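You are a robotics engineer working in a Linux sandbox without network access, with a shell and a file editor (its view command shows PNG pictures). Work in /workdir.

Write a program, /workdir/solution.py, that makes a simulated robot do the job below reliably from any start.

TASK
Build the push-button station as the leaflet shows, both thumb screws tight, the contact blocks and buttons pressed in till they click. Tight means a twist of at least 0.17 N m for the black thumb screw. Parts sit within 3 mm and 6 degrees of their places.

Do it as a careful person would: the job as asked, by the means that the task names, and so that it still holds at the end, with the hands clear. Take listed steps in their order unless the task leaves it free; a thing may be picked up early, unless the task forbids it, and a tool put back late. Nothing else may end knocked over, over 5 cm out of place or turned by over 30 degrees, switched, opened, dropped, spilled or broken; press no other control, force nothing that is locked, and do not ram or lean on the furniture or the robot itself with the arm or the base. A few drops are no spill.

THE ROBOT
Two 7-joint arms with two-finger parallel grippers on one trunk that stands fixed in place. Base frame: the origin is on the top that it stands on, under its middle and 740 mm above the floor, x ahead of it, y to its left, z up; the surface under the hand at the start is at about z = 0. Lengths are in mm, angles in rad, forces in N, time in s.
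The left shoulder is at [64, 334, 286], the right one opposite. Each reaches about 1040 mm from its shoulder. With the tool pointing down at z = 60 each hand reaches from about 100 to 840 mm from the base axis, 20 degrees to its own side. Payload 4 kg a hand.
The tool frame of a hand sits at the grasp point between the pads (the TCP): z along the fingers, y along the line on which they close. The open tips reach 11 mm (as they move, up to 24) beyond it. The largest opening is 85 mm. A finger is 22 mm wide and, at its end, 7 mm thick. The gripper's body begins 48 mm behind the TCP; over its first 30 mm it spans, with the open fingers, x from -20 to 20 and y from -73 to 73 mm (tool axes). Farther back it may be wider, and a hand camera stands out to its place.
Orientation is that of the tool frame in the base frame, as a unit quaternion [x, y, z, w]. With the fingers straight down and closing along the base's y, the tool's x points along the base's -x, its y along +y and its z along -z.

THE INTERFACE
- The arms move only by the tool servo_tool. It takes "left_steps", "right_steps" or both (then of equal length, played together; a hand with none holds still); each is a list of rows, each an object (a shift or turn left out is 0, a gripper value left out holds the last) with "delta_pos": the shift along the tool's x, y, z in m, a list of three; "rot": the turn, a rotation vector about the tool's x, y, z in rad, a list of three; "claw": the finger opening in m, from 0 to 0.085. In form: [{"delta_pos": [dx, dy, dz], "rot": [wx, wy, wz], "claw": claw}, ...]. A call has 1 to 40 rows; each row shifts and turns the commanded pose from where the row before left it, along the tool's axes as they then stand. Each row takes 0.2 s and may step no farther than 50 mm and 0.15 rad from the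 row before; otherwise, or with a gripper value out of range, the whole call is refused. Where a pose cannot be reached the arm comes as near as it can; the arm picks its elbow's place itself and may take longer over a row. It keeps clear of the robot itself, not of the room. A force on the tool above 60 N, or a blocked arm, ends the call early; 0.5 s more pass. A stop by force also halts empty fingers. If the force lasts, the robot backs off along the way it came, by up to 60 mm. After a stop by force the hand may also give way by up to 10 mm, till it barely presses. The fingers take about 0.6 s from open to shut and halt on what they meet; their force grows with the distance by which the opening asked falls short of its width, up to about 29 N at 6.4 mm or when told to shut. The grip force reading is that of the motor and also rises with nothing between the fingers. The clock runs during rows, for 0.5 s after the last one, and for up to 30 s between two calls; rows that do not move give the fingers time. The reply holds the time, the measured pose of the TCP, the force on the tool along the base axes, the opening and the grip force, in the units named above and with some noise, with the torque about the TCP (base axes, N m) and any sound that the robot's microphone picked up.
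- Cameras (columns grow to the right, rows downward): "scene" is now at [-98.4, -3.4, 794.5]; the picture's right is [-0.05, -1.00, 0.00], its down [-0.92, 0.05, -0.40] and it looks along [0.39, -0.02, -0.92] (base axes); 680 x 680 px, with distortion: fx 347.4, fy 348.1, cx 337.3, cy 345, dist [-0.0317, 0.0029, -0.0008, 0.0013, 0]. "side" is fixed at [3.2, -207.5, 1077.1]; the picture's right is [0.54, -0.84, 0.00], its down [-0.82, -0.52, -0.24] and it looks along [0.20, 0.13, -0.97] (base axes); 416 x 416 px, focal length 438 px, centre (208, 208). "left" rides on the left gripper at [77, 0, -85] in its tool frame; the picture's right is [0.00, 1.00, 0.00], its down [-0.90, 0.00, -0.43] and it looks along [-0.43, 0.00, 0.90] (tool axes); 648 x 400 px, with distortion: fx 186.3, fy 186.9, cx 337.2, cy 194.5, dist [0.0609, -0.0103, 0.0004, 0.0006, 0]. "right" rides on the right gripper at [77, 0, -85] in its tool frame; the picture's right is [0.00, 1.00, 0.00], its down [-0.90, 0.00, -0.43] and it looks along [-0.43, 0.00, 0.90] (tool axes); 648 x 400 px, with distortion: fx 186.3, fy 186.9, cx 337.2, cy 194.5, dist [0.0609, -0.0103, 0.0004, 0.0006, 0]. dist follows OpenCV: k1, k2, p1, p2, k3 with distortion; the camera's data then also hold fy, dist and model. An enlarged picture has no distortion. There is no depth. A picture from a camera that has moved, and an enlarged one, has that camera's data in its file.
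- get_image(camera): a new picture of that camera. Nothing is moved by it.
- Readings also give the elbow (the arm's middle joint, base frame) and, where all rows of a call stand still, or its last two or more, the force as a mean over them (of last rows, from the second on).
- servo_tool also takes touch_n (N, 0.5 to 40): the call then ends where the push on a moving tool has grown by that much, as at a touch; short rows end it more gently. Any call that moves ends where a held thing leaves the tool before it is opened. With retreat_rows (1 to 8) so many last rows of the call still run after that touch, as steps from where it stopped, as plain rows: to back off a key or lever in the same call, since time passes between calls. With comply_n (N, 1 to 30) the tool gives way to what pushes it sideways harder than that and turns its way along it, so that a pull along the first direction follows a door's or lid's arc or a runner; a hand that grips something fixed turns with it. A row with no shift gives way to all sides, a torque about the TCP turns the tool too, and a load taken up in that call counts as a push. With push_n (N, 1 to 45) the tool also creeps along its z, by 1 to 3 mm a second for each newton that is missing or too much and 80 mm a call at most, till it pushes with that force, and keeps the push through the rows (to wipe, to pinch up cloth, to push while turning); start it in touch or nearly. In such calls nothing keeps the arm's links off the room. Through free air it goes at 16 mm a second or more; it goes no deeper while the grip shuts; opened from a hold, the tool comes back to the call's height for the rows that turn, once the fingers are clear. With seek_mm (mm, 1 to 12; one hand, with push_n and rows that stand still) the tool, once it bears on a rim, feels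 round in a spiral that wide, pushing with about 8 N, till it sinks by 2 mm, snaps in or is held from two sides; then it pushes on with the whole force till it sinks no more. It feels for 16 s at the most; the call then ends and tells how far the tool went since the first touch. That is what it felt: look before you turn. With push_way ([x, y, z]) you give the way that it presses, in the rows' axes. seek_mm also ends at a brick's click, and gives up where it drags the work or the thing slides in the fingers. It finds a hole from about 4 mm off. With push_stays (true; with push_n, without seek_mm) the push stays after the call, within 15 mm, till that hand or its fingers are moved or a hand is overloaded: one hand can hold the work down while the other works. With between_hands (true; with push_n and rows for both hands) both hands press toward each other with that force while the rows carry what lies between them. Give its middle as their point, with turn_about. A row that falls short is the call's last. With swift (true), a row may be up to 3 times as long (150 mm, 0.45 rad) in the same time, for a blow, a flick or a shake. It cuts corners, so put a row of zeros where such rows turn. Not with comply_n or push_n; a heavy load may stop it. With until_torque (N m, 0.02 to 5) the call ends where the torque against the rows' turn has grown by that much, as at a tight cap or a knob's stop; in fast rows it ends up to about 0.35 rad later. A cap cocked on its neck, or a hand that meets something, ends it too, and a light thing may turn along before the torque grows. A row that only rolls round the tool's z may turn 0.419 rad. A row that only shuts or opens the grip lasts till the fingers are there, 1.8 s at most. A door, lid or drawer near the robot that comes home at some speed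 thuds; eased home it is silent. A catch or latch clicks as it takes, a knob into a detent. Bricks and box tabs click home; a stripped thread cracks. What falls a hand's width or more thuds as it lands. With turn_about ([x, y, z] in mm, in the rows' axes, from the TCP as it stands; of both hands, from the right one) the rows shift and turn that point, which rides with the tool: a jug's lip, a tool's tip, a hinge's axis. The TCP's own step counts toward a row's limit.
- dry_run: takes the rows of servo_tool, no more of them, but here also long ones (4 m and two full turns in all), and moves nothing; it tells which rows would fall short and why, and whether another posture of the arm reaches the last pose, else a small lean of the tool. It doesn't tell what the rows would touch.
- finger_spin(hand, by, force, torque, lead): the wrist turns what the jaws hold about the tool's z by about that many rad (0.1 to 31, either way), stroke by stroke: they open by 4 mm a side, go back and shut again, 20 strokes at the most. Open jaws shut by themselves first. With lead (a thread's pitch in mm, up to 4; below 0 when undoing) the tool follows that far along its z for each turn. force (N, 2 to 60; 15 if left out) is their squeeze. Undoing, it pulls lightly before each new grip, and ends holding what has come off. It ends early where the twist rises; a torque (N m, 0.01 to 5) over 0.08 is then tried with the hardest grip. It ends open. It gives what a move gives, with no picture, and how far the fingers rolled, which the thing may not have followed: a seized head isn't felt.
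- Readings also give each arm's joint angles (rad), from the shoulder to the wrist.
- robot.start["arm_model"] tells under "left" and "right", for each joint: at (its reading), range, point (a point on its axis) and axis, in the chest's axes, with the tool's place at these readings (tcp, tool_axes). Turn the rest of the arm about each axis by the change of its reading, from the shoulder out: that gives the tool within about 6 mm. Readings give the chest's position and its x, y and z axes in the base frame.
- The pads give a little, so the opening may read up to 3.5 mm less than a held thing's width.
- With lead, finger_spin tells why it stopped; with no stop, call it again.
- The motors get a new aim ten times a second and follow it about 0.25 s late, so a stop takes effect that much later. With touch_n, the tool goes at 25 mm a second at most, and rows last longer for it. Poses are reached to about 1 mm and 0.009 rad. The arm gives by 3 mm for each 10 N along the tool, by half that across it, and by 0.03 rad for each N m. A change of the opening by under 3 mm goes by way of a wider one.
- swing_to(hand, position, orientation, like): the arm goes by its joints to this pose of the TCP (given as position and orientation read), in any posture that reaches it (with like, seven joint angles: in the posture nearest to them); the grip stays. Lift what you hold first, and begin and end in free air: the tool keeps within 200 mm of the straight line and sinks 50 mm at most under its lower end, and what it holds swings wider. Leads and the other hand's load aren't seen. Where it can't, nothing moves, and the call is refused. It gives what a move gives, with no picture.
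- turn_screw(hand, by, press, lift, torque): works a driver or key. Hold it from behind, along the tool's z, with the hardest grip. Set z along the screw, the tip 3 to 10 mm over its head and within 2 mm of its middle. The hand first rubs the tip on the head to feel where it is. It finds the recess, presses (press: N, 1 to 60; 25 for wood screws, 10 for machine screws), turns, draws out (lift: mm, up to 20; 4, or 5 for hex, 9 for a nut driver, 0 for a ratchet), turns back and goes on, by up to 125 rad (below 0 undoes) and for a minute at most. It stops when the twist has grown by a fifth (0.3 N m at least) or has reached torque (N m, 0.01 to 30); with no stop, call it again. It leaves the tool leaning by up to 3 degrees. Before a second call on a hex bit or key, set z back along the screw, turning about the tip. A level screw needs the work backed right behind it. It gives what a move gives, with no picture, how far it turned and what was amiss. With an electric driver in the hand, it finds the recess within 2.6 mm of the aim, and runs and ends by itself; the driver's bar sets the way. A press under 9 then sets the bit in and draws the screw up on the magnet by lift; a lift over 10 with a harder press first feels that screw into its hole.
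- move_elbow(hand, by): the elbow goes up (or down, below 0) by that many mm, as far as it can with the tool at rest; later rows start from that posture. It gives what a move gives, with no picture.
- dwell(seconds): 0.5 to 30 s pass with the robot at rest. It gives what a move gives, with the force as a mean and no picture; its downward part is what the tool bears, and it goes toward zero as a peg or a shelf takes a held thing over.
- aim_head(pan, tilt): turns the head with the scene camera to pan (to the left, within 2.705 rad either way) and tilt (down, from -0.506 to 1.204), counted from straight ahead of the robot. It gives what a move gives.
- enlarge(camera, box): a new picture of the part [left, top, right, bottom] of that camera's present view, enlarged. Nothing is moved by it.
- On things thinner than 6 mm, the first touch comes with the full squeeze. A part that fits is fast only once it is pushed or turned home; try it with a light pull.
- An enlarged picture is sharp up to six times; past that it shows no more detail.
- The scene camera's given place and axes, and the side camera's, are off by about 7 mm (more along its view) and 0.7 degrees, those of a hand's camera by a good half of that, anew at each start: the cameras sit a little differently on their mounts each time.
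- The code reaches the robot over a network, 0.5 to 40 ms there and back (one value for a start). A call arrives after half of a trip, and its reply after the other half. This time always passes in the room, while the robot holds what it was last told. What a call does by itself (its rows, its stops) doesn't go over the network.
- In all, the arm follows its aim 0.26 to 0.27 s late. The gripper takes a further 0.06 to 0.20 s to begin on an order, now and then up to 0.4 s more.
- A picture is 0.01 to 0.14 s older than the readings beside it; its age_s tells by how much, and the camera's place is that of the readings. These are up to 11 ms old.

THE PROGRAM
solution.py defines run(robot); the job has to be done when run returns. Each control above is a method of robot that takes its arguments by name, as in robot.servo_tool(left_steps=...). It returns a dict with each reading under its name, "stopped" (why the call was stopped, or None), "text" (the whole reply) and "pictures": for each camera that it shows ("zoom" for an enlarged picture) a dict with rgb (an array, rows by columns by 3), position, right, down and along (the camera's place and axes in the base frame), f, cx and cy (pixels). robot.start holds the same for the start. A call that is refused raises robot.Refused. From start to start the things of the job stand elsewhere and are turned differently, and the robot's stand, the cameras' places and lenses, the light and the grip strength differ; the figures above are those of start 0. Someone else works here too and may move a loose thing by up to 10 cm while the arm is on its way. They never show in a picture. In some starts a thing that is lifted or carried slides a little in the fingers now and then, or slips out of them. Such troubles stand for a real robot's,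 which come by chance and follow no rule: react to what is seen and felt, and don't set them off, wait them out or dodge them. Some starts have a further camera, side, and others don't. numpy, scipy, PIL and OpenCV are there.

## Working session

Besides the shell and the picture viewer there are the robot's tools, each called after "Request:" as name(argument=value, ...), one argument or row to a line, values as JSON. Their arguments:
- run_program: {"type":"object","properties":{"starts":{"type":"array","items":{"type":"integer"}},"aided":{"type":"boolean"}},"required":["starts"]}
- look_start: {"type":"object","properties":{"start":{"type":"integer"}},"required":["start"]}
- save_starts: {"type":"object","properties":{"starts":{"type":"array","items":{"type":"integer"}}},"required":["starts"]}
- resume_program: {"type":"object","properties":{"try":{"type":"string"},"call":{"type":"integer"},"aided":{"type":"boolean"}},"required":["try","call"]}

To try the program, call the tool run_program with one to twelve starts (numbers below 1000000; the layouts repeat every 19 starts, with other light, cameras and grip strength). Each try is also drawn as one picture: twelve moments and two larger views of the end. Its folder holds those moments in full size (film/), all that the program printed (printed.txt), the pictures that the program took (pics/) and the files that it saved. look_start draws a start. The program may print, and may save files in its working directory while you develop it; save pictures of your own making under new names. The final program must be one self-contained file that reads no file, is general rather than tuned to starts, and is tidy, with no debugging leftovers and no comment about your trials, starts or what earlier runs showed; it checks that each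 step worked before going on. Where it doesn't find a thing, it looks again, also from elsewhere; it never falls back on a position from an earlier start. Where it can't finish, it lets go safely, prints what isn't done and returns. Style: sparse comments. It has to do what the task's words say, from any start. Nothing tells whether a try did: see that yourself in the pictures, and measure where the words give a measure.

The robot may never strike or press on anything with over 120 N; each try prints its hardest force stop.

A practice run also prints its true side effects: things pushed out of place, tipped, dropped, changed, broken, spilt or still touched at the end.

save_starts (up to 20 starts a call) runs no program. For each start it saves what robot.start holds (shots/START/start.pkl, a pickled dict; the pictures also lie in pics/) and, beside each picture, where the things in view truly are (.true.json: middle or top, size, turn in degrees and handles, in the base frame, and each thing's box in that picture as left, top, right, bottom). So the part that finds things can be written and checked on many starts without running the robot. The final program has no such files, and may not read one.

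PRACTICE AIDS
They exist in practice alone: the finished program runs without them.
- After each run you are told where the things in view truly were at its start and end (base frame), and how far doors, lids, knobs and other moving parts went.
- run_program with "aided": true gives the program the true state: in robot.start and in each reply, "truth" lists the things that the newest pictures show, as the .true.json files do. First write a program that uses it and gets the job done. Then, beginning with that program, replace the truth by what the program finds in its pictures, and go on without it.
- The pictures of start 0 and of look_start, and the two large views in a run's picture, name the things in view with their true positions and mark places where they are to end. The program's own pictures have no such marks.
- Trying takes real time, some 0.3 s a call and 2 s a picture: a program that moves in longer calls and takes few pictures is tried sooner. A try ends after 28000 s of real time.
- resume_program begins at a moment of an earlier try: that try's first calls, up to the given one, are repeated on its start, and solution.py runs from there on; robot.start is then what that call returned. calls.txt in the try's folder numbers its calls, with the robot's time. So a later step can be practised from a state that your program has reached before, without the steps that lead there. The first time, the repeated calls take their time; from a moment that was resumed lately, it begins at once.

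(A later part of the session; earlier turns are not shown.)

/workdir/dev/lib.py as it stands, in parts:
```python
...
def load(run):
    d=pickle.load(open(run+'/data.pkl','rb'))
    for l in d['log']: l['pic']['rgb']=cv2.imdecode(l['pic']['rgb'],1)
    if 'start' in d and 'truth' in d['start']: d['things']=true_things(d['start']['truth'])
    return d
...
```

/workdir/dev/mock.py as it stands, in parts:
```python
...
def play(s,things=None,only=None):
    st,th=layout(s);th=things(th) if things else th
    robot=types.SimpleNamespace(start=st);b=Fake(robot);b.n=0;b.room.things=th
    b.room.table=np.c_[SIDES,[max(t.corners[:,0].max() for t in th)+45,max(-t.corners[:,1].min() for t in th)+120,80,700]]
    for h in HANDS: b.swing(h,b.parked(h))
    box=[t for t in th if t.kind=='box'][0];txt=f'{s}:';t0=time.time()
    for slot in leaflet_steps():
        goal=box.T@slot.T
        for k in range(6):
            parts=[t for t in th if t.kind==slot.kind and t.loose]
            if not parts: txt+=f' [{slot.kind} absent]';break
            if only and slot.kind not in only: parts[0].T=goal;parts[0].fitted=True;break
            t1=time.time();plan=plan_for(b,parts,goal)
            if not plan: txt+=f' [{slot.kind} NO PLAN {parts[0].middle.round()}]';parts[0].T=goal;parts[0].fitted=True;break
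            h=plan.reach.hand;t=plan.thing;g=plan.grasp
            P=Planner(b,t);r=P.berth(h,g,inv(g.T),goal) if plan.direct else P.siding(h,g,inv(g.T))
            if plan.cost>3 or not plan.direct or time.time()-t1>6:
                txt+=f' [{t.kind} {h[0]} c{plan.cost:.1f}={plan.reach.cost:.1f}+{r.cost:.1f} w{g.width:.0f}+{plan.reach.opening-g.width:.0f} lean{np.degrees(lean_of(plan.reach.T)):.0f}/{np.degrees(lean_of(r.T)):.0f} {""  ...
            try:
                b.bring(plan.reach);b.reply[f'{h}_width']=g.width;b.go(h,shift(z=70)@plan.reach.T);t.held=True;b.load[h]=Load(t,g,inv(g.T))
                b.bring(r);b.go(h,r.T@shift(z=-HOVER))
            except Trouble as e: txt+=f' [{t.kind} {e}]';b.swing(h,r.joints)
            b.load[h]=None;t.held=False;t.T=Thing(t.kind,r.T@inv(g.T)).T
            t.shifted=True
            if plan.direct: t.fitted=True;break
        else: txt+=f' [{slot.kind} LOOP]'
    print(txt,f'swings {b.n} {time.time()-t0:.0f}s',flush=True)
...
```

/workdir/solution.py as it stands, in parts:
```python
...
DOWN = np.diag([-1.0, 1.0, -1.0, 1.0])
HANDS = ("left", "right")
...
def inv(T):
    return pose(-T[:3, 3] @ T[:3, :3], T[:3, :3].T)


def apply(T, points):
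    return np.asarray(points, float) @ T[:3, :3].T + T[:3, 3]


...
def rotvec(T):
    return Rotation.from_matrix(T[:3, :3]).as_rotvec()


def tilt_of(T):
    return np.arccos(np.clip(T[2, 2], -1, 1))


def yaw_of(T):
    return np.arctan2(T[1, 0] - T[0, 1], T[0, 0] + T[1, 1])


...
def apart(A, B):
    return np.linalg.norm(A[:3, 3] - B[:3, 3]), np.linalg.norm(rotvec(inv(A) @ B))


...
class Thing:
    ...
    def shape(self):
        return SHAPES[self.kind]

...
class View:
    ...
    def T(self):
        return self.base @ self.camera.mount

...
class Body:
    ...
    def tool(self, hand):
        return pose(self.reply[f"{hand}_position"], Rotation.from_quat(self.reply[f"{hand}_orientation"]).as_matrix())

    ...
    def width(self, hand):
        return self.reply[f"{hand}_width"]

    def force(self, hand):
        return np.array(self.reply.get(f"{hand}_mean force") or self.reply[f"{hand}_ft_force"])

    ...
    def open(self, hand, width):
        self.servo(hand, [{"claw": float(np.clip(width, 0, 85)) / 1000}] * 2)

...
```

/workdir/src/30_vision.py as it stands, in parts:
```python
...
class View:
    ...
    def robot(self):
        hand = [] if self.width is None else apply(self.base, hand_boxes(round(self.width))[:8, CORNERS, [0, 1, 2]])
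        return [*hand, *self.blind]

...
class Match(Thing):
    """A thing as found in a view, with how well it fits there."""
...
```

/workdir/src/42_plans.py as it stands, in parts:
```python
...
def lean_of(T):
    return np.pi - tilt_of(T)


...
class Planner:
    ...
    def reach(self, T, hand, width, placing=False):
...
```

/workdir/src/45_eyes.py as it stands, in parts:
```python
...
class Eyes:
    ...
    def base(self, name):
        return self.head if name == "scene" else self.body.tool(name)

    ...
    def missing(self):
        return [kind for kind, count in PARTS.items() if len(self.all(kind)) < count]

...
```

```bash
cd /workdir; sed -i 's/max(-t.corners\[:,1\].min() for t in th)+120/max(575,max(-t.corners[:,1].min() for t in th)+120)/' dev/mock.py dev/dbg1.py
cat > dev/spy.py <<'E'


# ---- development logging
import pickle as _pk, time as _tm, traceback as _tb, functools as _ft, sys as _sys
np.set_printoptions(precision=1,suppress=True,linewidth=250)
_log=open('log.txt','w'); _views=[]; _S={'n':0,'job':None,'calls':0,'t0':_tm.time()}
def L(*a):
    j=_S['job']; print(f"{_S['calls']:4d} {j.body.reply['time'] if j else 0:6.0f}",*a,file=_log,flush=True)
def _P(T): return f"{T[:3,3]} t{np.degrees(tilt_of(T)):.1f} y{np.degrees(yaw_of(T)):.1f}"
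def _wrap(cls,name,after=None,before=None):
    f=getattr(cls,name)
    @_ft.wraps(f)
    def g(self,*a,**k):
        c=before(self,*a,**k) if before else None
        r=f(self,*a,**k)
        if after: after(self,r,c,*a,**k)
        return r
    setattr(cls,name,g)
def _view(self,v,c,name,*a,**k):
    _S['v']=v
    _views.append(dict(name=name,jpg=cv2.imencode('.jpg',v.rgb[...,::-1],[1,95])[1],f=v.f,centre=v.centre,base=v.base.copy(),mount=v.camera.mount.copy(),table=v.camera.table,width=v.width,
        joints={h:self.body.joints(h) for h in HANDS},widths={h:self.body.width(h) for h in HANDS},by=_sys._getframe(2).f_code.co_name,args=(a,k),
        things=[(t.kind,t.T.copy(),t.fitted,t.held) for t in self.room.things],edges=self.room.table.copy()))
_wrap(Eyes,'view',_view)
def V(*show):
    _views[-1]['show']=[(k,T.copy()) for k,T in show]; return f'v{len(_views)-1}'
_Match=Match.__init__
_oldrefine=refine
def refine(*a,**k):
    r=_oldrefine(*a,**k); _S['sup']=r[1][0]; return r
_oldalign=align
def align(*a,**k):
    r=_oldalign(*a,**k); _S['al']=r; return r
_oldrec=recognise
def recognise(*a,**k):
    r=_oldrec(*a,**k); _S['rec']=r; return r
def _m(m): return f"{m.kind} {m.middle} t{np.degrees(tilt_of(m.T)):.0f} s{m.support:.2f} c{m.colour:.0f} sc{m.score:.0f}"
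_wrap(Eyes,'adopt',lambda s,r,c,name,spot,kinds,seen:L('adopt',name,V((_S['rec'][0].kind,_S['rec'][0].T)),'TAKEN '+_m(seen[-1]) if len(seen)>c else 'no '+_m(_S['rec'][0])),lambda s,n,sp,k,seen:len(seen))
_wrap(Eyes,'scan',lambda s,r,c,name,spot,rad:L('scan',name,f'v{c[1]}',spot,'gone',[t.kind for t in c[0] if t not in s.room.things],'missing',s.missing()),lambda s,*a:(list(s.room.things),len(_views)))
_wrap(Eyes,'refresh',lambda s,r,c,h,t:L('refresh',V((t.kind,_S['rec'][0].T)),r,_m(_S['rec'][0]),'moved',t.middle-c),lambda s,h,t:t.middle)
_wrap(Eyes,'confirm',lambda s,r,c,h,t:L('confirm',V((t.kind,t.T)),r,f"s{_S['sup']:.2f}",'moved',t.middle-c),lambda s,h,t:t.middle)
def _inh(s,r,c,h):
    l=s.body.load[h];n=inv(l.grasp.T);mid=l.thing.shape.middle
    L('in_hand',V((l.thing.kind,s.body.tool(h)@l.grip)),r,'change',apply(l.grip,mid)-apply(c,mid),np.degrees(rotvec(l.grip@inv(c))),'vs nominal',apply(l.grip,mid)-apply(n,mid),np.degrees(rotvec(l.grip@inv(n))),[f"{m.support:.2f}/{m.score:.0f}" for m in _S['ms']],'w',s.body.width(h))
def _inh0(s,h): _S['ms']=[]; return s.body.load[h].grip
_S['ms']=[]
def _mm(s,r,c,*a,**k): _S['ms']=_S['ms'][-7:]+[s]
_wrap(Match,'__init__',_mm)
_wrap(Eyes,'in_hand',_inh,_inh0)
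_wrap(Eyes,'station',lambda s,r,c,h,sp:L('station',V(*[(t.kind,t.T) for t in [s.box]+[u for u in s.all('cover') if u.fitted]]),r,np.array2string(_S['al'][0]*[1,1,57.3,1,1,57.3],precision=2),np.round(_S['al'][1],2).tolist()))
_wrap(Eyes,'seat',lambda s,r,c,h,t:L('seat',V((t.kind,t.T if r is None else r)),t.kind,f"s{_S['sup']:.2f}",None if r is None else _P(inv(s.box.T)@r)))
_wrap(Eyes,'calibrate',lambda s,r,c,h,vs:L('calibrate',h,V(('box',s.box.T)),_P(s.box.T),(inv(c)@s.cameras[h].mount)[:3,3],np.degrees(rotvec(inv(c)@s.cameras[h].mount)),[f"{m.support:.2f}" for m in _S['ms']]),lambda s,h,v:s.cameras[h].mount)
_wrap(Eyes,'furnish',lambda s,r,c:L('furnish',s.room.table[:,2],'box',_P(r.T),f'{r.support:.2f}',[f'{t.kind} {_P(t.T)} s{t.support:.2f}' for t in s.room.things if t.sort in('board','leaflet')]))
_oldplan=plan_for
def plan_for(body,parts,goal):
    t=_tm.time();p=_oldplan(body,parts,goal)
    L('PLAN',p and f"{p.thing.kind} {p.reach.hand} cost {p.cost:.1f}/{p.reach.cost:.1f} w{p.grasp.width}+{p.reach.opening-p.grasp.width:.0f} lean {np.degrees(p.grasp.lean):.0f} slant {np.degrees(lean_of(p.reach.T)):.0f} direct {p.direct} at {p.thing.middle}",f'{_tm.time()-t:.1f}s');return p
def _trim(s,r,c,h,T,within=.3): L('trim',_S['calls']-c[0],'from',c[1],'to',np.array2string((s.tool(h)-T)[:3,3],precision=2),f'{np.degrees(apart(s.tool(h),T)[1]):.2f}deg')
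_wrap(Body,'trim',_trim,lambda s,h,T,within=.3:(_S['calls'],(s.tool(h)-T)[:3,3]))
def _txt(r): return ' / '.join(l for l in r['text'].splitlines() if not l.startswith(('left','right','time','chest','head','truth','scene','side')))[:330]
def _where(s,h):
    j=_S['job'];l=s.load[h];return _P(inv(j.eyes.box.T)@s.tool(h)@(l.grip if l else DOWN))
_wrap(Body,'push',lambda s,r,c,h,f,n,**k:L('push',f,k or '',_where(s,h),'F',s.force(h),'w',s.width(h),_txt(s.reply)))
def _glide(s,r,c,h,T,step=30,touch=None):
    if r: L('touch','left',np.round(apart(s.tool(h),T)[0],1),_where(s,h),'F',s.force(h))
_wrap(Body,'glide',_glide)
for _n in ('take','deliver','lay_aside','fasten','recover','hunt','let_go','look_at'):
    _wrap(Job,_n,None,lambda s,*a,_n=_n,**k:L('==',_n,*[getattr(x,'name','') for x in a]))
_wrap(Job,'advance',lambda s,r,c,slot:L('== end',slot.name,'part',bool(slot.part),'done',slot.done,f"real {_tm.time()-_S['t0']:.0f}"))
_wrap(Trouble,'__init__',lambda s,r,c,*a:L('TROUBLE',*a))
class _Robot:
    def __init__(s,r): s.r=r; s.start=r.start; s.Refused=r.Refused
    def __getattr__(s,n):
        def f(**k):
            _S['calls']+=1
            try: r=getattr(s.r,n)(**k)
            except s.Refused as e: L('REFUSED',n,str(e)[:200]); raise
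            if n=='finger_spin':
                b=_S['job'].body;h=k['hand'];q=b.joints(h)[6];b.reply=r;L('spin',k['by'],_where(b,h),'j7',q,r[h+'_joint angles'][6],'w',b.width(h),_txt(r))
            elif n!='enlarge' and 'push_n' not in k and _txt(r).strip() and not ('touch_n' in k and 'heard' not in r['text']) and n!='aim_head': L('said',n,_txt(r))
            return r
        return f
_wrap(Job,'__init__',lambda s,r,c,robot:_S.update(job=s))
_oldrun=run
def run(robot):
    try: _oldrun(_Robot(robot))
    except Exception: _tb.print_exc(limit=-4); L(_tb.format_exc())
    L('END',f"real {_tm.time()-_S['t0']:.0f}")
    _pk.dump(dict(views=_views,start={k:v for k,v in robot.start.items() if k not in('pictures','truth')}),open('views.pkl','wb'))
E
cat > dev/build.sh <<'E'
#!/bin/bash
cd /workdir; cat src/*.py "$@" > solution.py; python3 -m py_compile solution.py && wc -l solution.py
E
chmod +x dev/build.sh
cat > dev/stop3.py <<'E'

_steps=leaflet_steps
def leaflet_steps(): return _steps()[:4]
E
dev/build.sh dev/stop3.py dev/spy.py; python3 -m pyflakes solution.py 2>/dev/null | head; df -h /workdir | tail -1
```

```text
2079 solution.py
/dev/vda        252G  1.8G   80G   3% /
```

Request:
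run_program(
  starts=[2,6],
)

```text
start 2: the program ran to its end; ended at 317 s after 214 calls; force stops 0; side effects: none; picture: runs/016_start2/film.png
truly, at the start (base frame, mm): station box middle [250.0, -20.0, 25.0], turned -26.0 degrees; station cover middle [394.0, 335.0, 17.0], turned -83.0 degrees; green legend plate middle [266.0, -260.0, 22.0], turned -90.0 degrees; red legend plate middle [266.0, -328.0, 22.0], turned -90.0 degrees; blue legend plate middle [266.0, -192.0, 22.0], turned -90.0 degrees; green contact block middle [429.0, 83.0, 17.0], turned 42.0 degrees; red contact block middle [243.0, 315.0, 27.0], turned 68.0 degrees; green contact block middle [165.0, 133.0, 17.0], turned 129.0 degrees; black thumb screw middle [177.0, 359.0, 16.0], turned -29.0 degrees; black thumb screw middle [270.0, 193.0, 26.0], turned 54.0 degrees; green push button middle [416.0, -344.0, 27.0], turned 141.0 degrees; red push button middle [434.0, -103.0, 25.0], turned -16.0 degrees; blue push button middle [207.0, -399.0, 17.0], turned -176.0 degrees; button station leaflet middle [605.0, -119.0, 133.0], turned -87.0 degrees; button board middle [319.0, -260.0, 16.0], turned -90.0 degrees; contact board middle [316.0, 284.0, 13.0], turned -89.0 degrees
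truly, at the end (base frame, mm): station box middle [250.0, -20.0, 25.0], turned -26.0 degrees; station cover middle [249.0, -20.0, 53.0], turned -26.0 degrees; green legend plate middle [266.0, -260.0, 22.0], turned -90.0 degrees; red legend plate middle [266.0, -328.0, 22.0], turned -90.0 degrees; blue legend plate middle [266.0, -192.0, 22.0], turned -90.0 degrees; green contact block middle [204.0, -4.0, 25.0], turned 154.0 degrees; red contact block middle [247.0, -24.0, 25.0], turned 155.0 degrees; green contact block middle [291.0, -45.0, 25.0], turned 154.0 degrees; black thumb screw middle [177.0, 359.0, 16.0], turned -29.0 degrees; black thumb screw middle [270.0, 193.0, 26.0], turned 54.0 degrees; green push button middle [416.0, -344.0, 27.0], turned 141.0 degrees; red push button middle [434.0, -103.0, 25.0], turned -16.0 degrees; blue push button middle [207.0, -399.0, 17.0], turned -176.0 degrees
The station is built.

start 6: the program ran to its end; ended at 323 s after 224 calls; force stops 0; side effects: none; picture: runs/016_start6/film.png
truly, at the start (base frame, mm): station box middle [311.0, -11.0, 25.0], turned -92.0 degrees; station cover middle [344.0, 420.0, 13.0], turned 120.0 degrees; green legend plate middle [250.0, -250.0, 22.0], turned -92.0 degrees; red legend plate middle [248.0, -318.0, 22.0], turned -92.0 degrees; blue legend plate middle [253.0, -182.0, 22.0], turned -92.0 degrees; green contact block middle [171.0, -18.0, 17.0], turned 153.0 degrees; red contact block middle [211.0, 96.0, 17.0], turned -65.0 degrees; green contact block middle [417.0, 209.0, 27.0], turned -66.0 degrees; black thumb screw middle [193.0, 224.0, 16.0], turned 177.0 degrees; black thumb screw middle [399.0, 97.0, 16.0], turned 31.0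 degrees; green push button middle [395.0, -345.0, 27.0], turned -7.0 degrees; red push button middle [147.0, -120.0, 25.0], turned 58.0 degrees; blue push button middle [209.0, -398.0, 17.0], turned -95.0 degrees; button station leaflet middle [577.0, 91.0, 133.0], turned -87.0 degrees; button board middle [304.0, -252.0, 16.0], turned -92.0 degrees; contact board middle [319.0, 250.0, 13.0], turned -90.0 degrees
truly, at the end (base frame, mm): station box middle [311.0, -10.0, 25.0], turned -92.0 degrees; station cover middle [311.0, -10.0, 53.0], turned -92.0 degrees; green legend plate middle [250.0, -250.0, 22.0], turned -92.0 degrees; red legend plate middle [248.0, -318.0, 22.0], turned -92.0 degrees; blue legend plate middle [253.0, -182.0, 22.0], turned -92.0 degrees; green contact block middle [305.0, -58.0, 25.0], turned -92.0 degrees; red contact block middle [306.0, -10.0, 25.0], turned -92.0 degrees; green contact block middle [308.0, 38.0, 25.0], turned -92.0 degrees; black thumb screw middle [193.0, 224.0, 16.0], turned 177.0 degrees; black thumb screw middle [399.0, 97.0, 16.0], turned 31.0 degrees; green push button middle [395.0, -345.0, 27.0], turned -7.0 degrees; red push button middle [147.0, -120.0, 25.0], turned 58.0 degrees; blue push button middle [209.0, -398.0, 17.0], turned -95.0 degrees
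The station is built.
```

```bash
cd /workdir; wc -l src/*.py dev/*.py; cat runs/016_start2/log.txt | cut -c1-220 | head -250
```

```text
    81 src/10_geometry.py
   273 src/20_shapes.py
   357 src/30_vision.py
   385 src/40_arm.py
   237 src/42_plans.py
   306 src/45_eyes.py
   348 src/50_job.py
    29 dev/ba0.py
    42 dev/base0.py
    15 dev/brd.py
    17 dev/brd2.py
    16 dev/cal1.py
    31 dev/cal2.py
    11 dev/chk.py
    42 dev/col1.py
    72 dev/collect.py
    16 dev/dbg1.py
    14 dev/dbg2.py
    51 dev/dims.py
    13 dev/fit1.py
    28 dev/grid.py
    18 dev/inh.py
    44 dev/kin0.py
    18 dev/leaf.py
    53 dev/lib.py
    38 dev/m1.py
    76 dev/man1.py
    53 dev/mock.py
    14 dev/mont.py
     5 dev/prof.py
    26 dev/rec1.py
    26 dev/room.py
    45 dev/side.py
    21 dev/side2.py
    89 dev/spy.py
     3 dev/stop3.py
    32 dev/sur1.py
    19 dev/t1.py
    13 dev/tile.py
    16 dev/top.py
    13 dev/truth.py
    14 dev/truths.py
  3020 total
   9     20 furnish [748.5 674.3  50.6 656.7] box [265.  -20.6  -0. ] t0.0 y-25.1 0.94 ['leaflet [ 532.1 -121.8    0. ] t63.0 y-86.3 s0.90', 'contact board [328.9 283.9   0. ] t0.0 y-88.9 s0.76', 'button board [ 335.6 -2
   9     20 == look_at    
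  12     32 == look_at    
  15     36 == look_at    
  18     43 == look_at    
  21     50 calibrate left v7 [249.7 -19.8   0. ] t0.0 y-25.5 [-0.5  1.3 -0.7] [-0.6  0.2  0. ] ['0.97', '0.87', '0.96', '0.83', '0.92', '0.80', '0.96', '0.88']
  21     50 == look_at    
  25     64 == look_at    
  28     76 == look_at    
  31     80 == look_at    
  34     86 calibrate right v11 [249.8 -19.9   0. ] t0.0 y-25.6 [-0.6 -0.8 -8.1] [ 0.5 -0.2  0.2] ['0.95', '0.84', '0.94', '0.82', '0.94', '0.83', '0.98', '0.89']
  40     90 furnish [730.  674.7  66.5 659.8] box [249.7 -19.9   0. ] t0.0 y-25.6 0.97 ['leaflet [ 509.4 -114.7    0. ] t63.0 y-92.3 s0.53', 'contact board [315.7 284.7   0. ] t0.0 y-89.5 s0.76', 'button board [ 318.5 -2
  40     90 == hunt  
  42     90 adopt scene v18 TAKEN cover [395.  336.1  15.3] t1 s0.91 c9355 sc13702
  43     90 adopt scene v19 TAKEN green plate [ 265.9 -260.4   21.7] t0 s0.80 c872 sc1629
  44     90 adopt scene v20 TAKEN green block [429.2  83.3  16.6] t0 s0.97 c1096 sc2225
  45     90 adopt scene v21 TAKEN green block [165.1 133.7  16.7] t0 s0.88 c715 sc1550
  46     90 adopt scene v22 TAKEN red button [ 434.1 -103.    24.6] t0 s0.73 c1197 sc1689
  47     90 adopt scene v23 TAKEN blue plate [ 263.9 -191.4   25.5] t3 s0.87 c877 sc1659
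  48     90 adopt scene v24 TAKEN screw [271.6 193.8  23. ] t0 s0.84 c352 sc674
  48     90 scan scene v17 [320.   0.   0.] gone [] missing ['red block', 'screw', 'green button', 'red plate', 'blue button']
  50     90 adopt scene v26 TAKEN red block [243.  316.4  26.6] t0 s0.96 c1013 sc2135
  51     90 adopt scene v27 TAKEN screw [177.3 360.6  16. ] t0 s0.92 c438 sc826
  52     90 adopt scene v28 no green block [ 41.2 293.2  17.4] t158 s0.67 c10 sc126
  53     90 adopt scene v29 no green block [ 21.7 317.8  21.8] t14 s0.87 c-50 sc148
  54     90 adopt scene v30 no screw [183.2 353.4  11.6] t88 s0.26 c-1 sc2
  54     90 scan scene v25 [320. 330.   0.] gone [] missing ['green button', 'red plate', 'blue button']
  56     90 adopt scene v32 TAKEN green button [ 418.8 -346.    23.3] t0 s0.89 c449 sc1304
  57     90 adopt scene v33 TAKEN red plate [ 265.8 -328.4   21.7] t0 s0.82 c830 sc1632
  58     90 adopt scene v34 TAKEN blue button [ 207.  -399.7   17.2] t0 s0.77 c490 sc1121
  58     90 scan scene v31 [ 320. -330.    0.] gone [] missing []
  58     90 PLAN green block right cost 1.5/0.0 w21.9+22 lean 0 slant 0 direct True at [429.2  83.3  16.6] 1.0s
  62    123 adopt right v36 no cover [583.5  90.9  31.3] t23 s0.25 c7083 sc1849
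  62    123 scan right v35 [429.2  83.3  16.6] gone [] missing []
  63    123 refresh v37 True green block [428.7  83.4  16.6] t0 s0.97 c65 sc902 moved [-0.5  0.1 -0. ]
  63    123 PLAN green block right cost 0.7/0.0 w21.9+22 lean 0 slant 0 direct True at [428.7  83.4  16.6] 0.6s
  63    123 == take 
  67    128 confirm v38 True s0.97 moved [0.  0.2 0. ]
  68    129 trim 0 from [-0.4  0.6 -0.4] to [-0.37  0.64 -0.4 ] 0.22deg
  77    139 trim 8 from [-0.9 -1.7  1.2] to [ 0.63 -0.66 -0.2 ] 0.18deg
  81    143 in_hand v39 True change [-0.4 -0.1 -0.2] [-0.3 -0.1  0.1] vs nominal [-0.5 -0.1 -0.8] [-0.3 -0.   0.1] ['0.94/889', '0.95/919'] w 22.0
  81    143 == deliver  left green block
  84    150 in_hand v40 True change [ 0.1  0.1 -0.1] [-0.1 -0.4 -0.2] vs nominal [-0.4 -0.  -0.8] [-0.4 -0.5 -0.1] ['0.95/745', '0.95/758'] w 22.0
  85    150 station v41 True [-0.36 -0.03 -0.04  0.    0.    0.  ] [0.8700000047683716]
  87    152 trim 1 from [ 0.  -2.   0.5] to [-0.26 -0.22 -0.44] 0.14deg
  96    162 trim 8 from [-4.2  0.4  1.1] to [ 0.74 -0.12 -0.14] 0.46deg
  97    164 push 8  [-47.9  -5.5   8.3] t0.5 y0.1 F [-2.1 -1.   4.8] w 22.0 heard: snap
  97    164 == let_go  
  98    166 push 1  [-47.9  -5.5   8.3] t0.5 y0.1 F [-2.5 -0.1  1.1] w 22.0 
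 102    171 seat v42 green block s0.95 [-48.1  -5.4   9. ] t0.4 y-0.1
 102    171 == end left green block part True done True real 236
 102    171 PLAN red block right cost 0.6/0.0 w21.9+22 lean 0 slant 0 direct True at [243.  316.4  26.6] 0.2s
 105    178 scan right v43 [243.  316.4  26.6] gone [] missing []
 106    178 refresh v44 True red block [242.4 315.2  26.7] t0 s0.98 c787 sc1666 moved [-0.6 -1.2  0. ]
 107    178 refresh v45 True cover [394.1 334.6  16.6] t0 s1.00 c6599 sc10244 moved [-0.9 -1.5  1.3]
 108    178 refresh v46 True screw [176.6 359.2  16. ] t0 s0.83 c400 sc714 moved [-0.7 -1.4 -0. ]
 108    178 PLAN red block right cost 0.0/0.0 w21.9+22 lean 0 slant 0 direct True at [242.4 315.2  26.7] 0.2s
 108    178 == take 
 112    183 confirm v47 True s0.97 moved [0.1 0.2 0.1]
 113    184 trim 0 from [ 0.3  0.4 -0.3] to [ 0.28  0.37 -0.29] 0.25deg
 115    187 trim 1 from [-0.4 -0.9  1.3] to [ 0.38 -0.13  0.31] 0.28deg
 119    191 in_hand v48 True change [-0.3 -0.1  0.1] [-0.1  0.  -0.2] vs nominal [-0.6 -0.1  0.4] [-0.1  0.2 -0.2] ['0.96/756', '0.97/775'] w 22.1
 119    191 == deliver  middle red block
 122    198 in_hand v49 True change [ 0.1  0.  -0. ] [-0.1 -0.5  0.2] vs nominal [-0.6 -0.1  0.3] [-0.2 -0.4 -0. ] ['0.93/850', '0.94/873'] w 22.1
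 123    198 station v50 True [-0.18  0.04 -0.1   0.    0.    0.  ] [0.8399999737739563]
 124    200 trim 0 from [ 0.6 -0.1 -0.3] to [ 0.64 -0.07 -0.32] 0.14deg
 133    210 trim 8 from [1.4 0.4 0.1] to [-0.56 -0.17 -0.22] 0.29deg
 134    212 push 8  [-0.1 -5.3  8.3] t0.1 y-179.8 F [-0.5 -0.9  5.4] w 22.1 heard: snap
 134    212 == let_go  
 135    214 push 1  [-0.1 -5.3  8.3] t0.1 y-179.7 F [0.2 0.4 1.2] w 22.1 
 139    218 seat v51 red block s0.98 [ 0.1 -5.   8.7] t0.2 y-179.9
 139    218 == end middle red block part True done True real 296
 139    218 PLAN green block right cost 1.2/0.0 w21.9+22 lean 0 slant 0 direct True at [165.1 133.7  16.7] 0.4s
 142    223 scan right v52 [165.1 133.7  16.7] gone [] missing []
 143    223 refresh v53 True green block [164.8 132.8  16.7] t0 s0.97 c760 sc1615 moved [-0.3 -0.9  0. ]
 143    223 PLAN green block right cost 0.7/0.0 w21.9+22 lean 0 slant 0 direct True at [164.8 132.8  16.7] 0.2s
 143    223 == take 
 147    227 confirm v54 True s0.94 moved [-0.3  0.3  0.1]
 149    229 trim 1 from [-1.3 -0.4 -0.1] to [-0.28 -0.44 -0.2 ] 0.37deg
 157    237 trim 7 from [0.9 0.4 0.1] to [0.03 0.36 0.1 ] 0.37deg
 161    241 in_hand v55 True change [ 0.1 -0.1  0.1] [ 0.1 -0.1 -0.2] vs nominal [-0.1 -0.1  0.3] [ 0.1 -0.  -0.2] ['0.97/565', '0.96/563'] w 21.8
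 161    241 == deliver  right green block
 164    246 in_hand v56 True change [ 0.2  0.  -0.3] [-0.  -0.8  0. ] vs nominal [ 0.2 -0.1 -0. ] [ 0.1 -0.8 -0.1] ['0.95/717', '0.95/704'] w 21.8
 165    246 station v57 True [-0.12  0.06  0.07  0.    0.    0.  ] [0.9200000166893005]
 167    248 trim 1 from [-0.2  0.8  1. ] to [-0.25 -0.12 -0.16] 0.13deg
 170    253 trim 2 from [-0.1 -1.4 -1.2] to [ 0.05 -0.12 -0.26] 0.13deg
 171    255 push 8  [47.9 -5.7  7.9] t0.4 y-179.9 F [-0.2 -1.4  4.5] w 21.8 heard: snap
 171    255 == let_go  
 172    257 push 1  [47.9 -5.7  7.9] t0.4 y-179.9 F [ 0.5 -2.4  1.4] w 21.8 
 176    261 seat v58 green block s0.97 [48.2 -5.   8.4] t0.6 y179.8
 176    261 == end right green block part True done True real 347
 176    261 PLAN cover left cost 1.8/0.0 w57.8+14 lean 0 slant 0 direct True at [394.1 334.6  16.6] 0.5s
 180    271 scan left v59 [394.1 334.6  16.6] gone [] missing []
 181    271 refresh v60 True cover [394.6 335.1  15.1] t1 s0.95 c9634 sc14414 moved [ 0.5  0.5 -1.5]
 181    271 PLAN cover left cost 1.6/0.6 w57.8+9 lean 0 slant 1 direct True at [394.6 335.1  15.1] 0.4s
 181    271 == take 
 185    276 confirm v61 True s0.92 moved [-0.3 -0.1  0.4]
 186    276 trim 0 from [0.3 0.3 0.2] to [0.29 0.32 0.22] 0.37deg
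 188    280 trim 1 from [-1.3  1.3 -1. ] to [-0.01  0.37  0.31] 0.41deg
 192    284 in_hand v62 True change [ 0.6  0.1 -0.3] [-0.1  0.2 -0.1] vs nominal [0.6 0.1 0.9] [-0.1  0.4 -0.1] ['0.86/5657', '0.86/5711'] w 58.3
 192    284 == deliver  cover
 195    292 in_hand v63 True change [ 0.1 -0.1 -0.1] [-0.1 -0.1 -0. ] vs nominal [ 0.7 -0.1  0.8] [-0.2  0.3 -0.1] ['0.85/6021', '0.86/6150'] w 58.3
 196    292 station v64 True [-0.   -0.18  0.14  0.    0.    0.  ] [0.9700000286102295]
 198    294 trim 1 from [ 0.6 -0.9  1.6] to [-0.33  0.03  0.04] 0.15deg
 207    303 trim 8 from [-0.1 -0.3 -0.6] to [-0.73  0.03 -0.06] 0.15deg
 208    305 push 8  [ 0.7 -0.2 46. ] t0.2 y-0.0 F [1.  0.4 3.5] w 58.3 
 208    305 == let_go  
 209    307 push 1  [ 0.3 -0.1 46.1] t0.1 y-0.0 F [ 2.4  0.3 -0.5] w 58.3 
 213    312 seat v65 cover s0.93 [-0.  -0.3 46.7] t0.1 y-0.1
 213    312 == end cover part True done True real 411
 214    317 END real 414
```

```bash
cd /workdir; cat src/50_job.py
```

```text
# ---------------------------------------------------------------- the job

PLACES = ("left", "middle", "right")
TWIST, PITCH = 0.26, 0.8
# Spots from which to look for a part that the head's camera doesn't show: behind the shoulders first.
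HAUNTS = [(190, 430), (190, -430), (400, 400), (400, -400), (450, 0), (180, 0), (320, 200), (320, -200), (320, 620), (560, 350), (560, -350)]


class Slot:
    """A part's place in the station. The part meets the opening's rim when it is still that much higher."""

    def __init__(self, kind, place, position, rim, force):
        self.kind, self.sort, self.name = kind, kind.split()[-1], f"{place} {kind}".strip()
        self.T, self.rim, self.force = shift(*position), rim, force
        self.part, self.done = None, False


def leaflet_steps():
    top = BOX_TOP - COVER_LIP + COVER_TOP
    buttons = [Slot(f"{colour} button", place, (x, SEAT_Y, top + PLATE_TOP - STEM), STEM, 20)
               for colour, place, x in zip(COLOURS, PLACES, SEATS)]
    return [*(Slot(f"{colour} block", place, (x, SEAT_Y, BOX_FLOOR), 5.5, 20)
              for colour, place, x in zip(("green", "red", "green"), PLACES, SEATS)),
            Slot("cover", "", (0, 0, BOX_TOP - COVER_LIP), COVER_LIP, 8),
            *(Slot("screw", place, (x, 0, 48.6), top - 48.6, 4) for place, x in (("left", -SCREW_X), ("right", SCREW_X))),
            *(Slot(f"{colour} plate", place, (x, SEAT_Y - PLATE_HOLE, top), 2.0, 4)
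              for colour, place, x in zip(COLOURS, PLACES, SEATS)),
            buttons[0], buttons[2], buttons[1]]


class Job:
    def __init__(self, robot):
        self.body = Body(robot)
        self.room, self.eyes, self.slots = self.body.room, Eyes(self.body), leaflet_steps()

    def goal(self, slot):
        covers = [cover for cover in self.eyes.all("cover") if cover.fitted and slot.sort not in ("block", "cover")]
        return (covers[0].T @ shift(z=COVER_LIP - BOX_TOP) if covers else self.eyes.box.T) @ slot.T

    def height(self, hand, slot):
        """How far the held part is above its place."""
        return self.body.carried(hand).T[2, 3] - slot.T[2, 3]

    # Getting ready

    def prepare(self):
        body, eyes = self.body, self.eyes
        for hand in HANDS:
            if np.abs(body.joints(hand) - body.parked(hand)).max() > 0.3:
                body.glide(hand, shift(-40, 0, max(400 - body.aim[hand][2, 3], 20)) @ body.aim[hand])
        for hand in HANDS:
            body.swing(hand, body.parked(hand))
        body.note(body.robot.aim_head(pan=0.0, tilt=1.17))
        eyes.box.T = eyes.furnish().T
        for hand in HANDS:
            views = []
            for i, (x, y, distance) in enumerate(((-60, 0, 150), (0, 40, 110), (60, 0, 150), (0, -40, 110))):
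                self.look_at(apply(eyes.box.T, [x, y, BOX_TOP]), [hand], distance, yaw_of(eyes.box.T) + i * np.pi / 2)
                views.append(eyes.view(hand, eyes.box.corners, 25))
            eyes.calibrate(hand, views)
        self.stand_clear()
        eyes.calibrate_scene()
        eyes.furnish()
        self.hunt(list(PARTS), 2)

    def look_at(self, spot, *options):
        reach = Planner(self.body).lookout(spot, *options)
        if not reach:
            raise Trouble("there is no room to look")
        self.body.bring(reach)
        self.body.rest(reach.hand)
        return reach.hand

    def stand_clear(self):
        for hand in HANDS:
            self.body.park(hand)

    def hunt(self, kinds, haunts=len(HAUNTS)):
        """Look over the table, and with the hands' cameras in its corners while any of these kinds is missing."""
        self.stand_clear()
        self.eyes.survey()
        for x, y in HAUNTS[:haunts]:
            if set(kinds) & set(self.eyes.missing()) and Planner(self.body).lookout(np.array([x, y, 0.0]), HANDS, 190):
                self.eyes.scan(self.look_at(np.array([x, y, 0.0]), HANDS, 190), np.array([x, y, 0.0]), 170)

    # Taking and leaving

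    def approach(self, slot):
        """Bring a hand over a part, and look and plan by turns till the plan stands."""
        body, studied = self.body, None
        for _ in range(8):
            if not self.eyes.loose(slot.kind):
                self.hunt([slot.kind])
            parts = self.eyes.loose(slot.kind)
            if not parts:
                raise Trouble(f"no {slot.kind} can be found")
            plan = plan_for(body, parts, self.goal(slot))
            if plan and plan.thing is studied:
                length, angle = apart(body.aim[plan.reach.hand], plan.reach.hover)
                if length < 25 and angle < 0.3:
                    return plan
            if plan:
                body.bring(plan.reach)
                body.open(plan.reach.hand, max(plan.reach.opening, 60) if self.roomy(plan.reach) else plan.reach.opening)
                hand, studied = plan.reach.hand, plan.thing
            elif studied in parts:
                break
            else:
                hand, studied = self.look_at(parts[0].middle), parts[0]
            self.eyes.study(hand, studied)
        raise Trouble(f"there is no way to take the {slot.kind}")

    def roomy(self, reach):
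        return min(self.room.hand_room(self.room.cloud(), reach.hover, 60)) > 8

    def take(self, plan):
        body, hand, thing, grasp = self.body, plan.reach.hand, plan.thing, plan.grasp
        body.glide(hand, plan.reach.hover)
        if abs(body.width(hand) - plan.reach.opening) > 1:
            body.open(hand, plan.reach.opening)
        body.glide(hand, plan.reach.T @ shift(z=-42))
        if not self.eyes.confirm(hand, thing):
            raise Trouble(f"the {thing.kind} doesn't lie as it did")
        T = thing.T @ grasp.T
        body.glide(hand, T @ shift(z=-38))
        body.trim(hand, T @ shift(z=-38), 0.8)
        if body.glide(hand, T @ shift(z=-1), touch=4) and apart(body.tool(hand), T)[0] > 3.5:
            raise Trouble(f"the fingers met something above the {thing.kind}")
        body.trim(hand, T, 0.45)
        body.open(hand, 0)
        if not -4 < body.width(hand) - grasp.width < 2.5:
            body.open(hand, plan.reach.opening)
            raise Trouble(f"the fingers missed the {thing.kind}")
        grip = inv(body.tool(hand)) @ thing.T
        pinch = apply(grip @ grasp.T, [0, 0, tip_length(grasp.width) - 4])
        closing = (grip @ grasp.T)[:3, 1]
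        grip = shift(pinch[0], 0, pinch[2]) @ turn(*np.cross(closing, [0, 1, 0])) @ shift(*-pinch) @ grip
        body.load[hand], thing.held = Load(thing, grasp, grip), True
        body.glide(hand, shift(z=12) @ T, step=4)
        body.glide(hand, shift(z=70) @ T)
        self.inspect_grip(hand)

    def holds(self, hand):
        load = self.body.load[hand]
        return bool(load) and self.body.width(hand) > 0.3 * load.grasp.width

    def inspect_grip(self, hand):
        if not self.holds(hand):
            raise Trouble(f"the {self.body.load[hand].thing.kind} has left the fingers")
        if not self.eyes.in_hand(hand):
            raise Trouble(f"the {self.body.load[hand].thing.kind} sits strangely in the fingers")

    def let_go(self, hand, opening):
        body = self.body
        body.ease(hand)
        thing = body.carried(hand)
        body.open(hand, opening)
        body.load[hand], thing.held = None, False
        self.back_off(hand)

    def back_off(self, hand):
        start = self.body.aim[hand]
        self.body.glide(hand, start @ shift(z=-15), step=5)
        self.body.glide(hand, start @ shift(z=-HOVER))

    def lay_aside(self, hand):
        body = self.body
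        for look in range(2):
            thing, grasp, grip = body.load[hand]
            reach = Planner(body, thing).siding(hand, grasp, grip)
            if not reach:
                raise Trouble(f"there is no place to put the {thing.kind} down")
            if apart(body.aim[hand], reach.hover)[0] < 15:
                break
            body.bring(reach)
            body.rest(hand)
            body.carried(hand)
            self.eyes.scan(hand, reach.T[:3, 3], 125)
        body.glide(hand, shift(z=12) @ reach.T)
        body.glide(hand, shift(z=-4) @ reach.T, step=2, touch=2)
        self.let_go(hand, reach.opening)
        thing.shifted = True
        self.eyes.study(hand, thing)

    # Fitting

    def deliver(self, hand, slot):
        """Put the held part in its place. Say whether it is there; if not, it is still held."""
        body, clear = self.body, (62 if slot.sort in ("block", "cover") else 80) - slot.T[2, 3]
        for _ in range(3):
            thing, grasp, grip = body.load[hand]
            reach = Planner(body, thing).berth(hand, grasp, grip, self.goal(slot))
            if not reach:
                return False
            spin = inv(self.goal(slot)) @ reach.T @ grip

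            def above(height):
                return shift(z=height) @ self.goal(slot) @ spin @ inv(body.load[hand].grip)

            body.bring(reach)
            body.glide(hand, above(clear))
            self.inspect_grip(hand)
            if not self.eyes.station(hand, self.goal(slot)[:3, 3]):
                raise Trouble("the box doesn't stand as it did")
            if apart(above(0), reach.T)[0] > 3 or apart(above(0), reach.T)[1] > 0.1:
                body.glide(hand, shift(z=30) @ body.aim[hand])
                continue
            body.glide(hand, above(clear))
            if self.lower(hand, slot, above):
                slot.part, thing.fitted = thing, True
                self.finish(hand, slot, reach)
                return True
            body.ease(hand)
            body.glide(hand, shift(z=8) @ body.aim[hand], step=3)
            body.glide(hand, reach.hover)
            self.inspect_grip(hand)
        return False

    def lower(self, hand, slot, above):
        """Feel the held part into its opening; say whether it went in."""
        body = self.body
        body.sounds = ""
        body.trim(hand, body.aim[hand], 0.8)
        if body.glide(hand, above(slot.rim + 3), touch=4) and self.height(hand, slot) > slot.rim + 4.5:
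            return False
        body.trim(hand, above(slot.rim + 3))
        body.push(hand, min(slot.force, 8), 6 + int(slot.rim / 2))
        if self.height(hand, slot) > max(slot.rim - 1.5, 1.2) and slot.sort == "block":
            body.push(hand, 15, 5)
        if self.height(hand, slot) > max(slot.rim - 1.5, 1.2) and "snap" not in body.sounds:
            body.push(hand, max(slot.force, 8), 10, seek_mm=3)
        if not self.holds(hand):
            raise Trouble(f"the {slot.kind} has left the fingers")
        return "snap" in body.sounds or self.height(hand, slot) < max(slot.rim - 1.5, 1.2)

    def finish(self, hand, slot, reach):
        """With the part in its place and still held: fasten it if this grasp will do, let go, and look."""
        body, thing = self.body, slot.part
        if slot.sort in ("block", "button"):
            if "snap" not in body.sounds:
                body.push(hand, slot.force, 8)
            slot.done = "snap" in body.sounds
        elif slot.sort == "screw":
            if lean_of(body.aim[hand]) < 0.06 and Planner(body, thing).sweep(body.aim[hand], 36) > 5:
                slot.done = self.tighten(hand)
        else:
            slot.done = True
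        self.let_go(hand, reach.opening)
        self.check(hand, slot)

    def tighten(self, hand):
        body = self.body
        for _ in range(4):
            body.note(body.robot.finger_spin(hand=hand, by=24.0, force=20.0, torque=TWIST, lead=PITCH))
            body.aim[hand] = body.tool(hand)
            if body.reply["fingers rolled"] < 23:
                return True
        return False

    def check(self, hand, slot):
        """Look whether the part sits in its place; if not, it counts as loose again."""
        thing, goal = slot.part, self.goal(slot)
        if slot.sort == "screw":
            thing.T = goal @ shift(z=-4.6 * slot.done)
        T = self.eyes.seat(hand, thing)
        if T is not None:
            thing.T, off = T, inv(goal) @ T
            if slot.sort in ("block", "button", "screw") or np.linalg.norm(off[:3, 3]) < 1.6 and tilt_of(off) < 0.045:
                return
        slot.part, slot.done, thing.fitted = None, False, False

    def fasten(self, slot):
        """Press a part home with the fingertips, or take a screw from straight above and tighten it."""
        body, thing, screw = self.body, slot.part, slot.sort == "screw"
        top = 21.5 if screw else thing.shape.corners[:, 2].max()
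        planner = Planner(body, thing)
        reach = planner.overhead(top, 22.5 if screw else 0)
        if not reach:
            raise Trouble(f"the {slot.name} can't be reached from above")
        hand, offset = reach.hand, inv(self.goal(slot)) @ reach.T
        offset[:2, 3] = 0
        body.bring(reach)
        body.open(hand, 40 if screw else 0)
        if not self.eyes.station(hand, thing.middle):
            raise Trouble("the box doesn't stand as it did")
        T = self.goal(slot) @ offset
        body.glide(hand, shift(z=25) @ T)
        body.glide(hand, shift(z=0 if screw else 4) @ T, touch=4)
        body.trim(hand, body.aim[hand])
        if screw:
            slot.done = self.tighten(hand)
        else:
            body.sounds = ""
            for force in (12, 25, 38):
                if "snap" not in body.sounds:
                    body.push(hand, force, 8)
            slot.done = "snap" in body.sounds
            body.ease(hand)
            thing.T = shift(z=body.tool(hand)[2, 3] - T[2, 3]) @ thing.T
        self.back_off(hand)
        self.check(hand, slot)

    def recover(self):
        """Get the hands free and out of the way, and see how things stand."""
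        body = self.body
        for hand in HANDS:
            body.rest(hand)
            body.ease(hand)
            body.aim[hand] = body.tool(hand)
            if body.load[hand] and not self.holds(hand):
                self.room.things.remove(body.load[hand].thing)
                body.load[hand] = None
            if body.load[hand]:
                body.glide(hand, shift(z=max(0, 135 - body.aim[hand][2, 3])) @ body.aim[hand], step=10)
                self.lay_aside(hand)
            elif body.aim[hand][2, 3] < 120:
                self.back_off(hand)
        self.hunt([])

    def advance(self, slot):
        if slot.part:
            return self.fasten(slot)
        plan = self.approach(slot)
        self.take(plan)
        if not (plan.direct and self.deliver(plan.reach.hand, slot)):
            self.lay_aside(plan.reach.hand)

    def work(self):
        self.prepare()
        for slot in self.slots:
            for _ in range(10):
                if slot.done:
                    break
                try:
                    self.advance(slot)
                except Trouble as trouble:
                    print(f"{slot.name}: {trouble}")
                    self.recover()
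            if not slot.done:
                break
        self.stand_clear()


def run(robot):
    job = Job(robot)
    job.work()
    undone = [slot.name for slot in job.slots if not slot.done]
    print("Not done: " + ", ".join(undone) if undone else "The station is built.")
```

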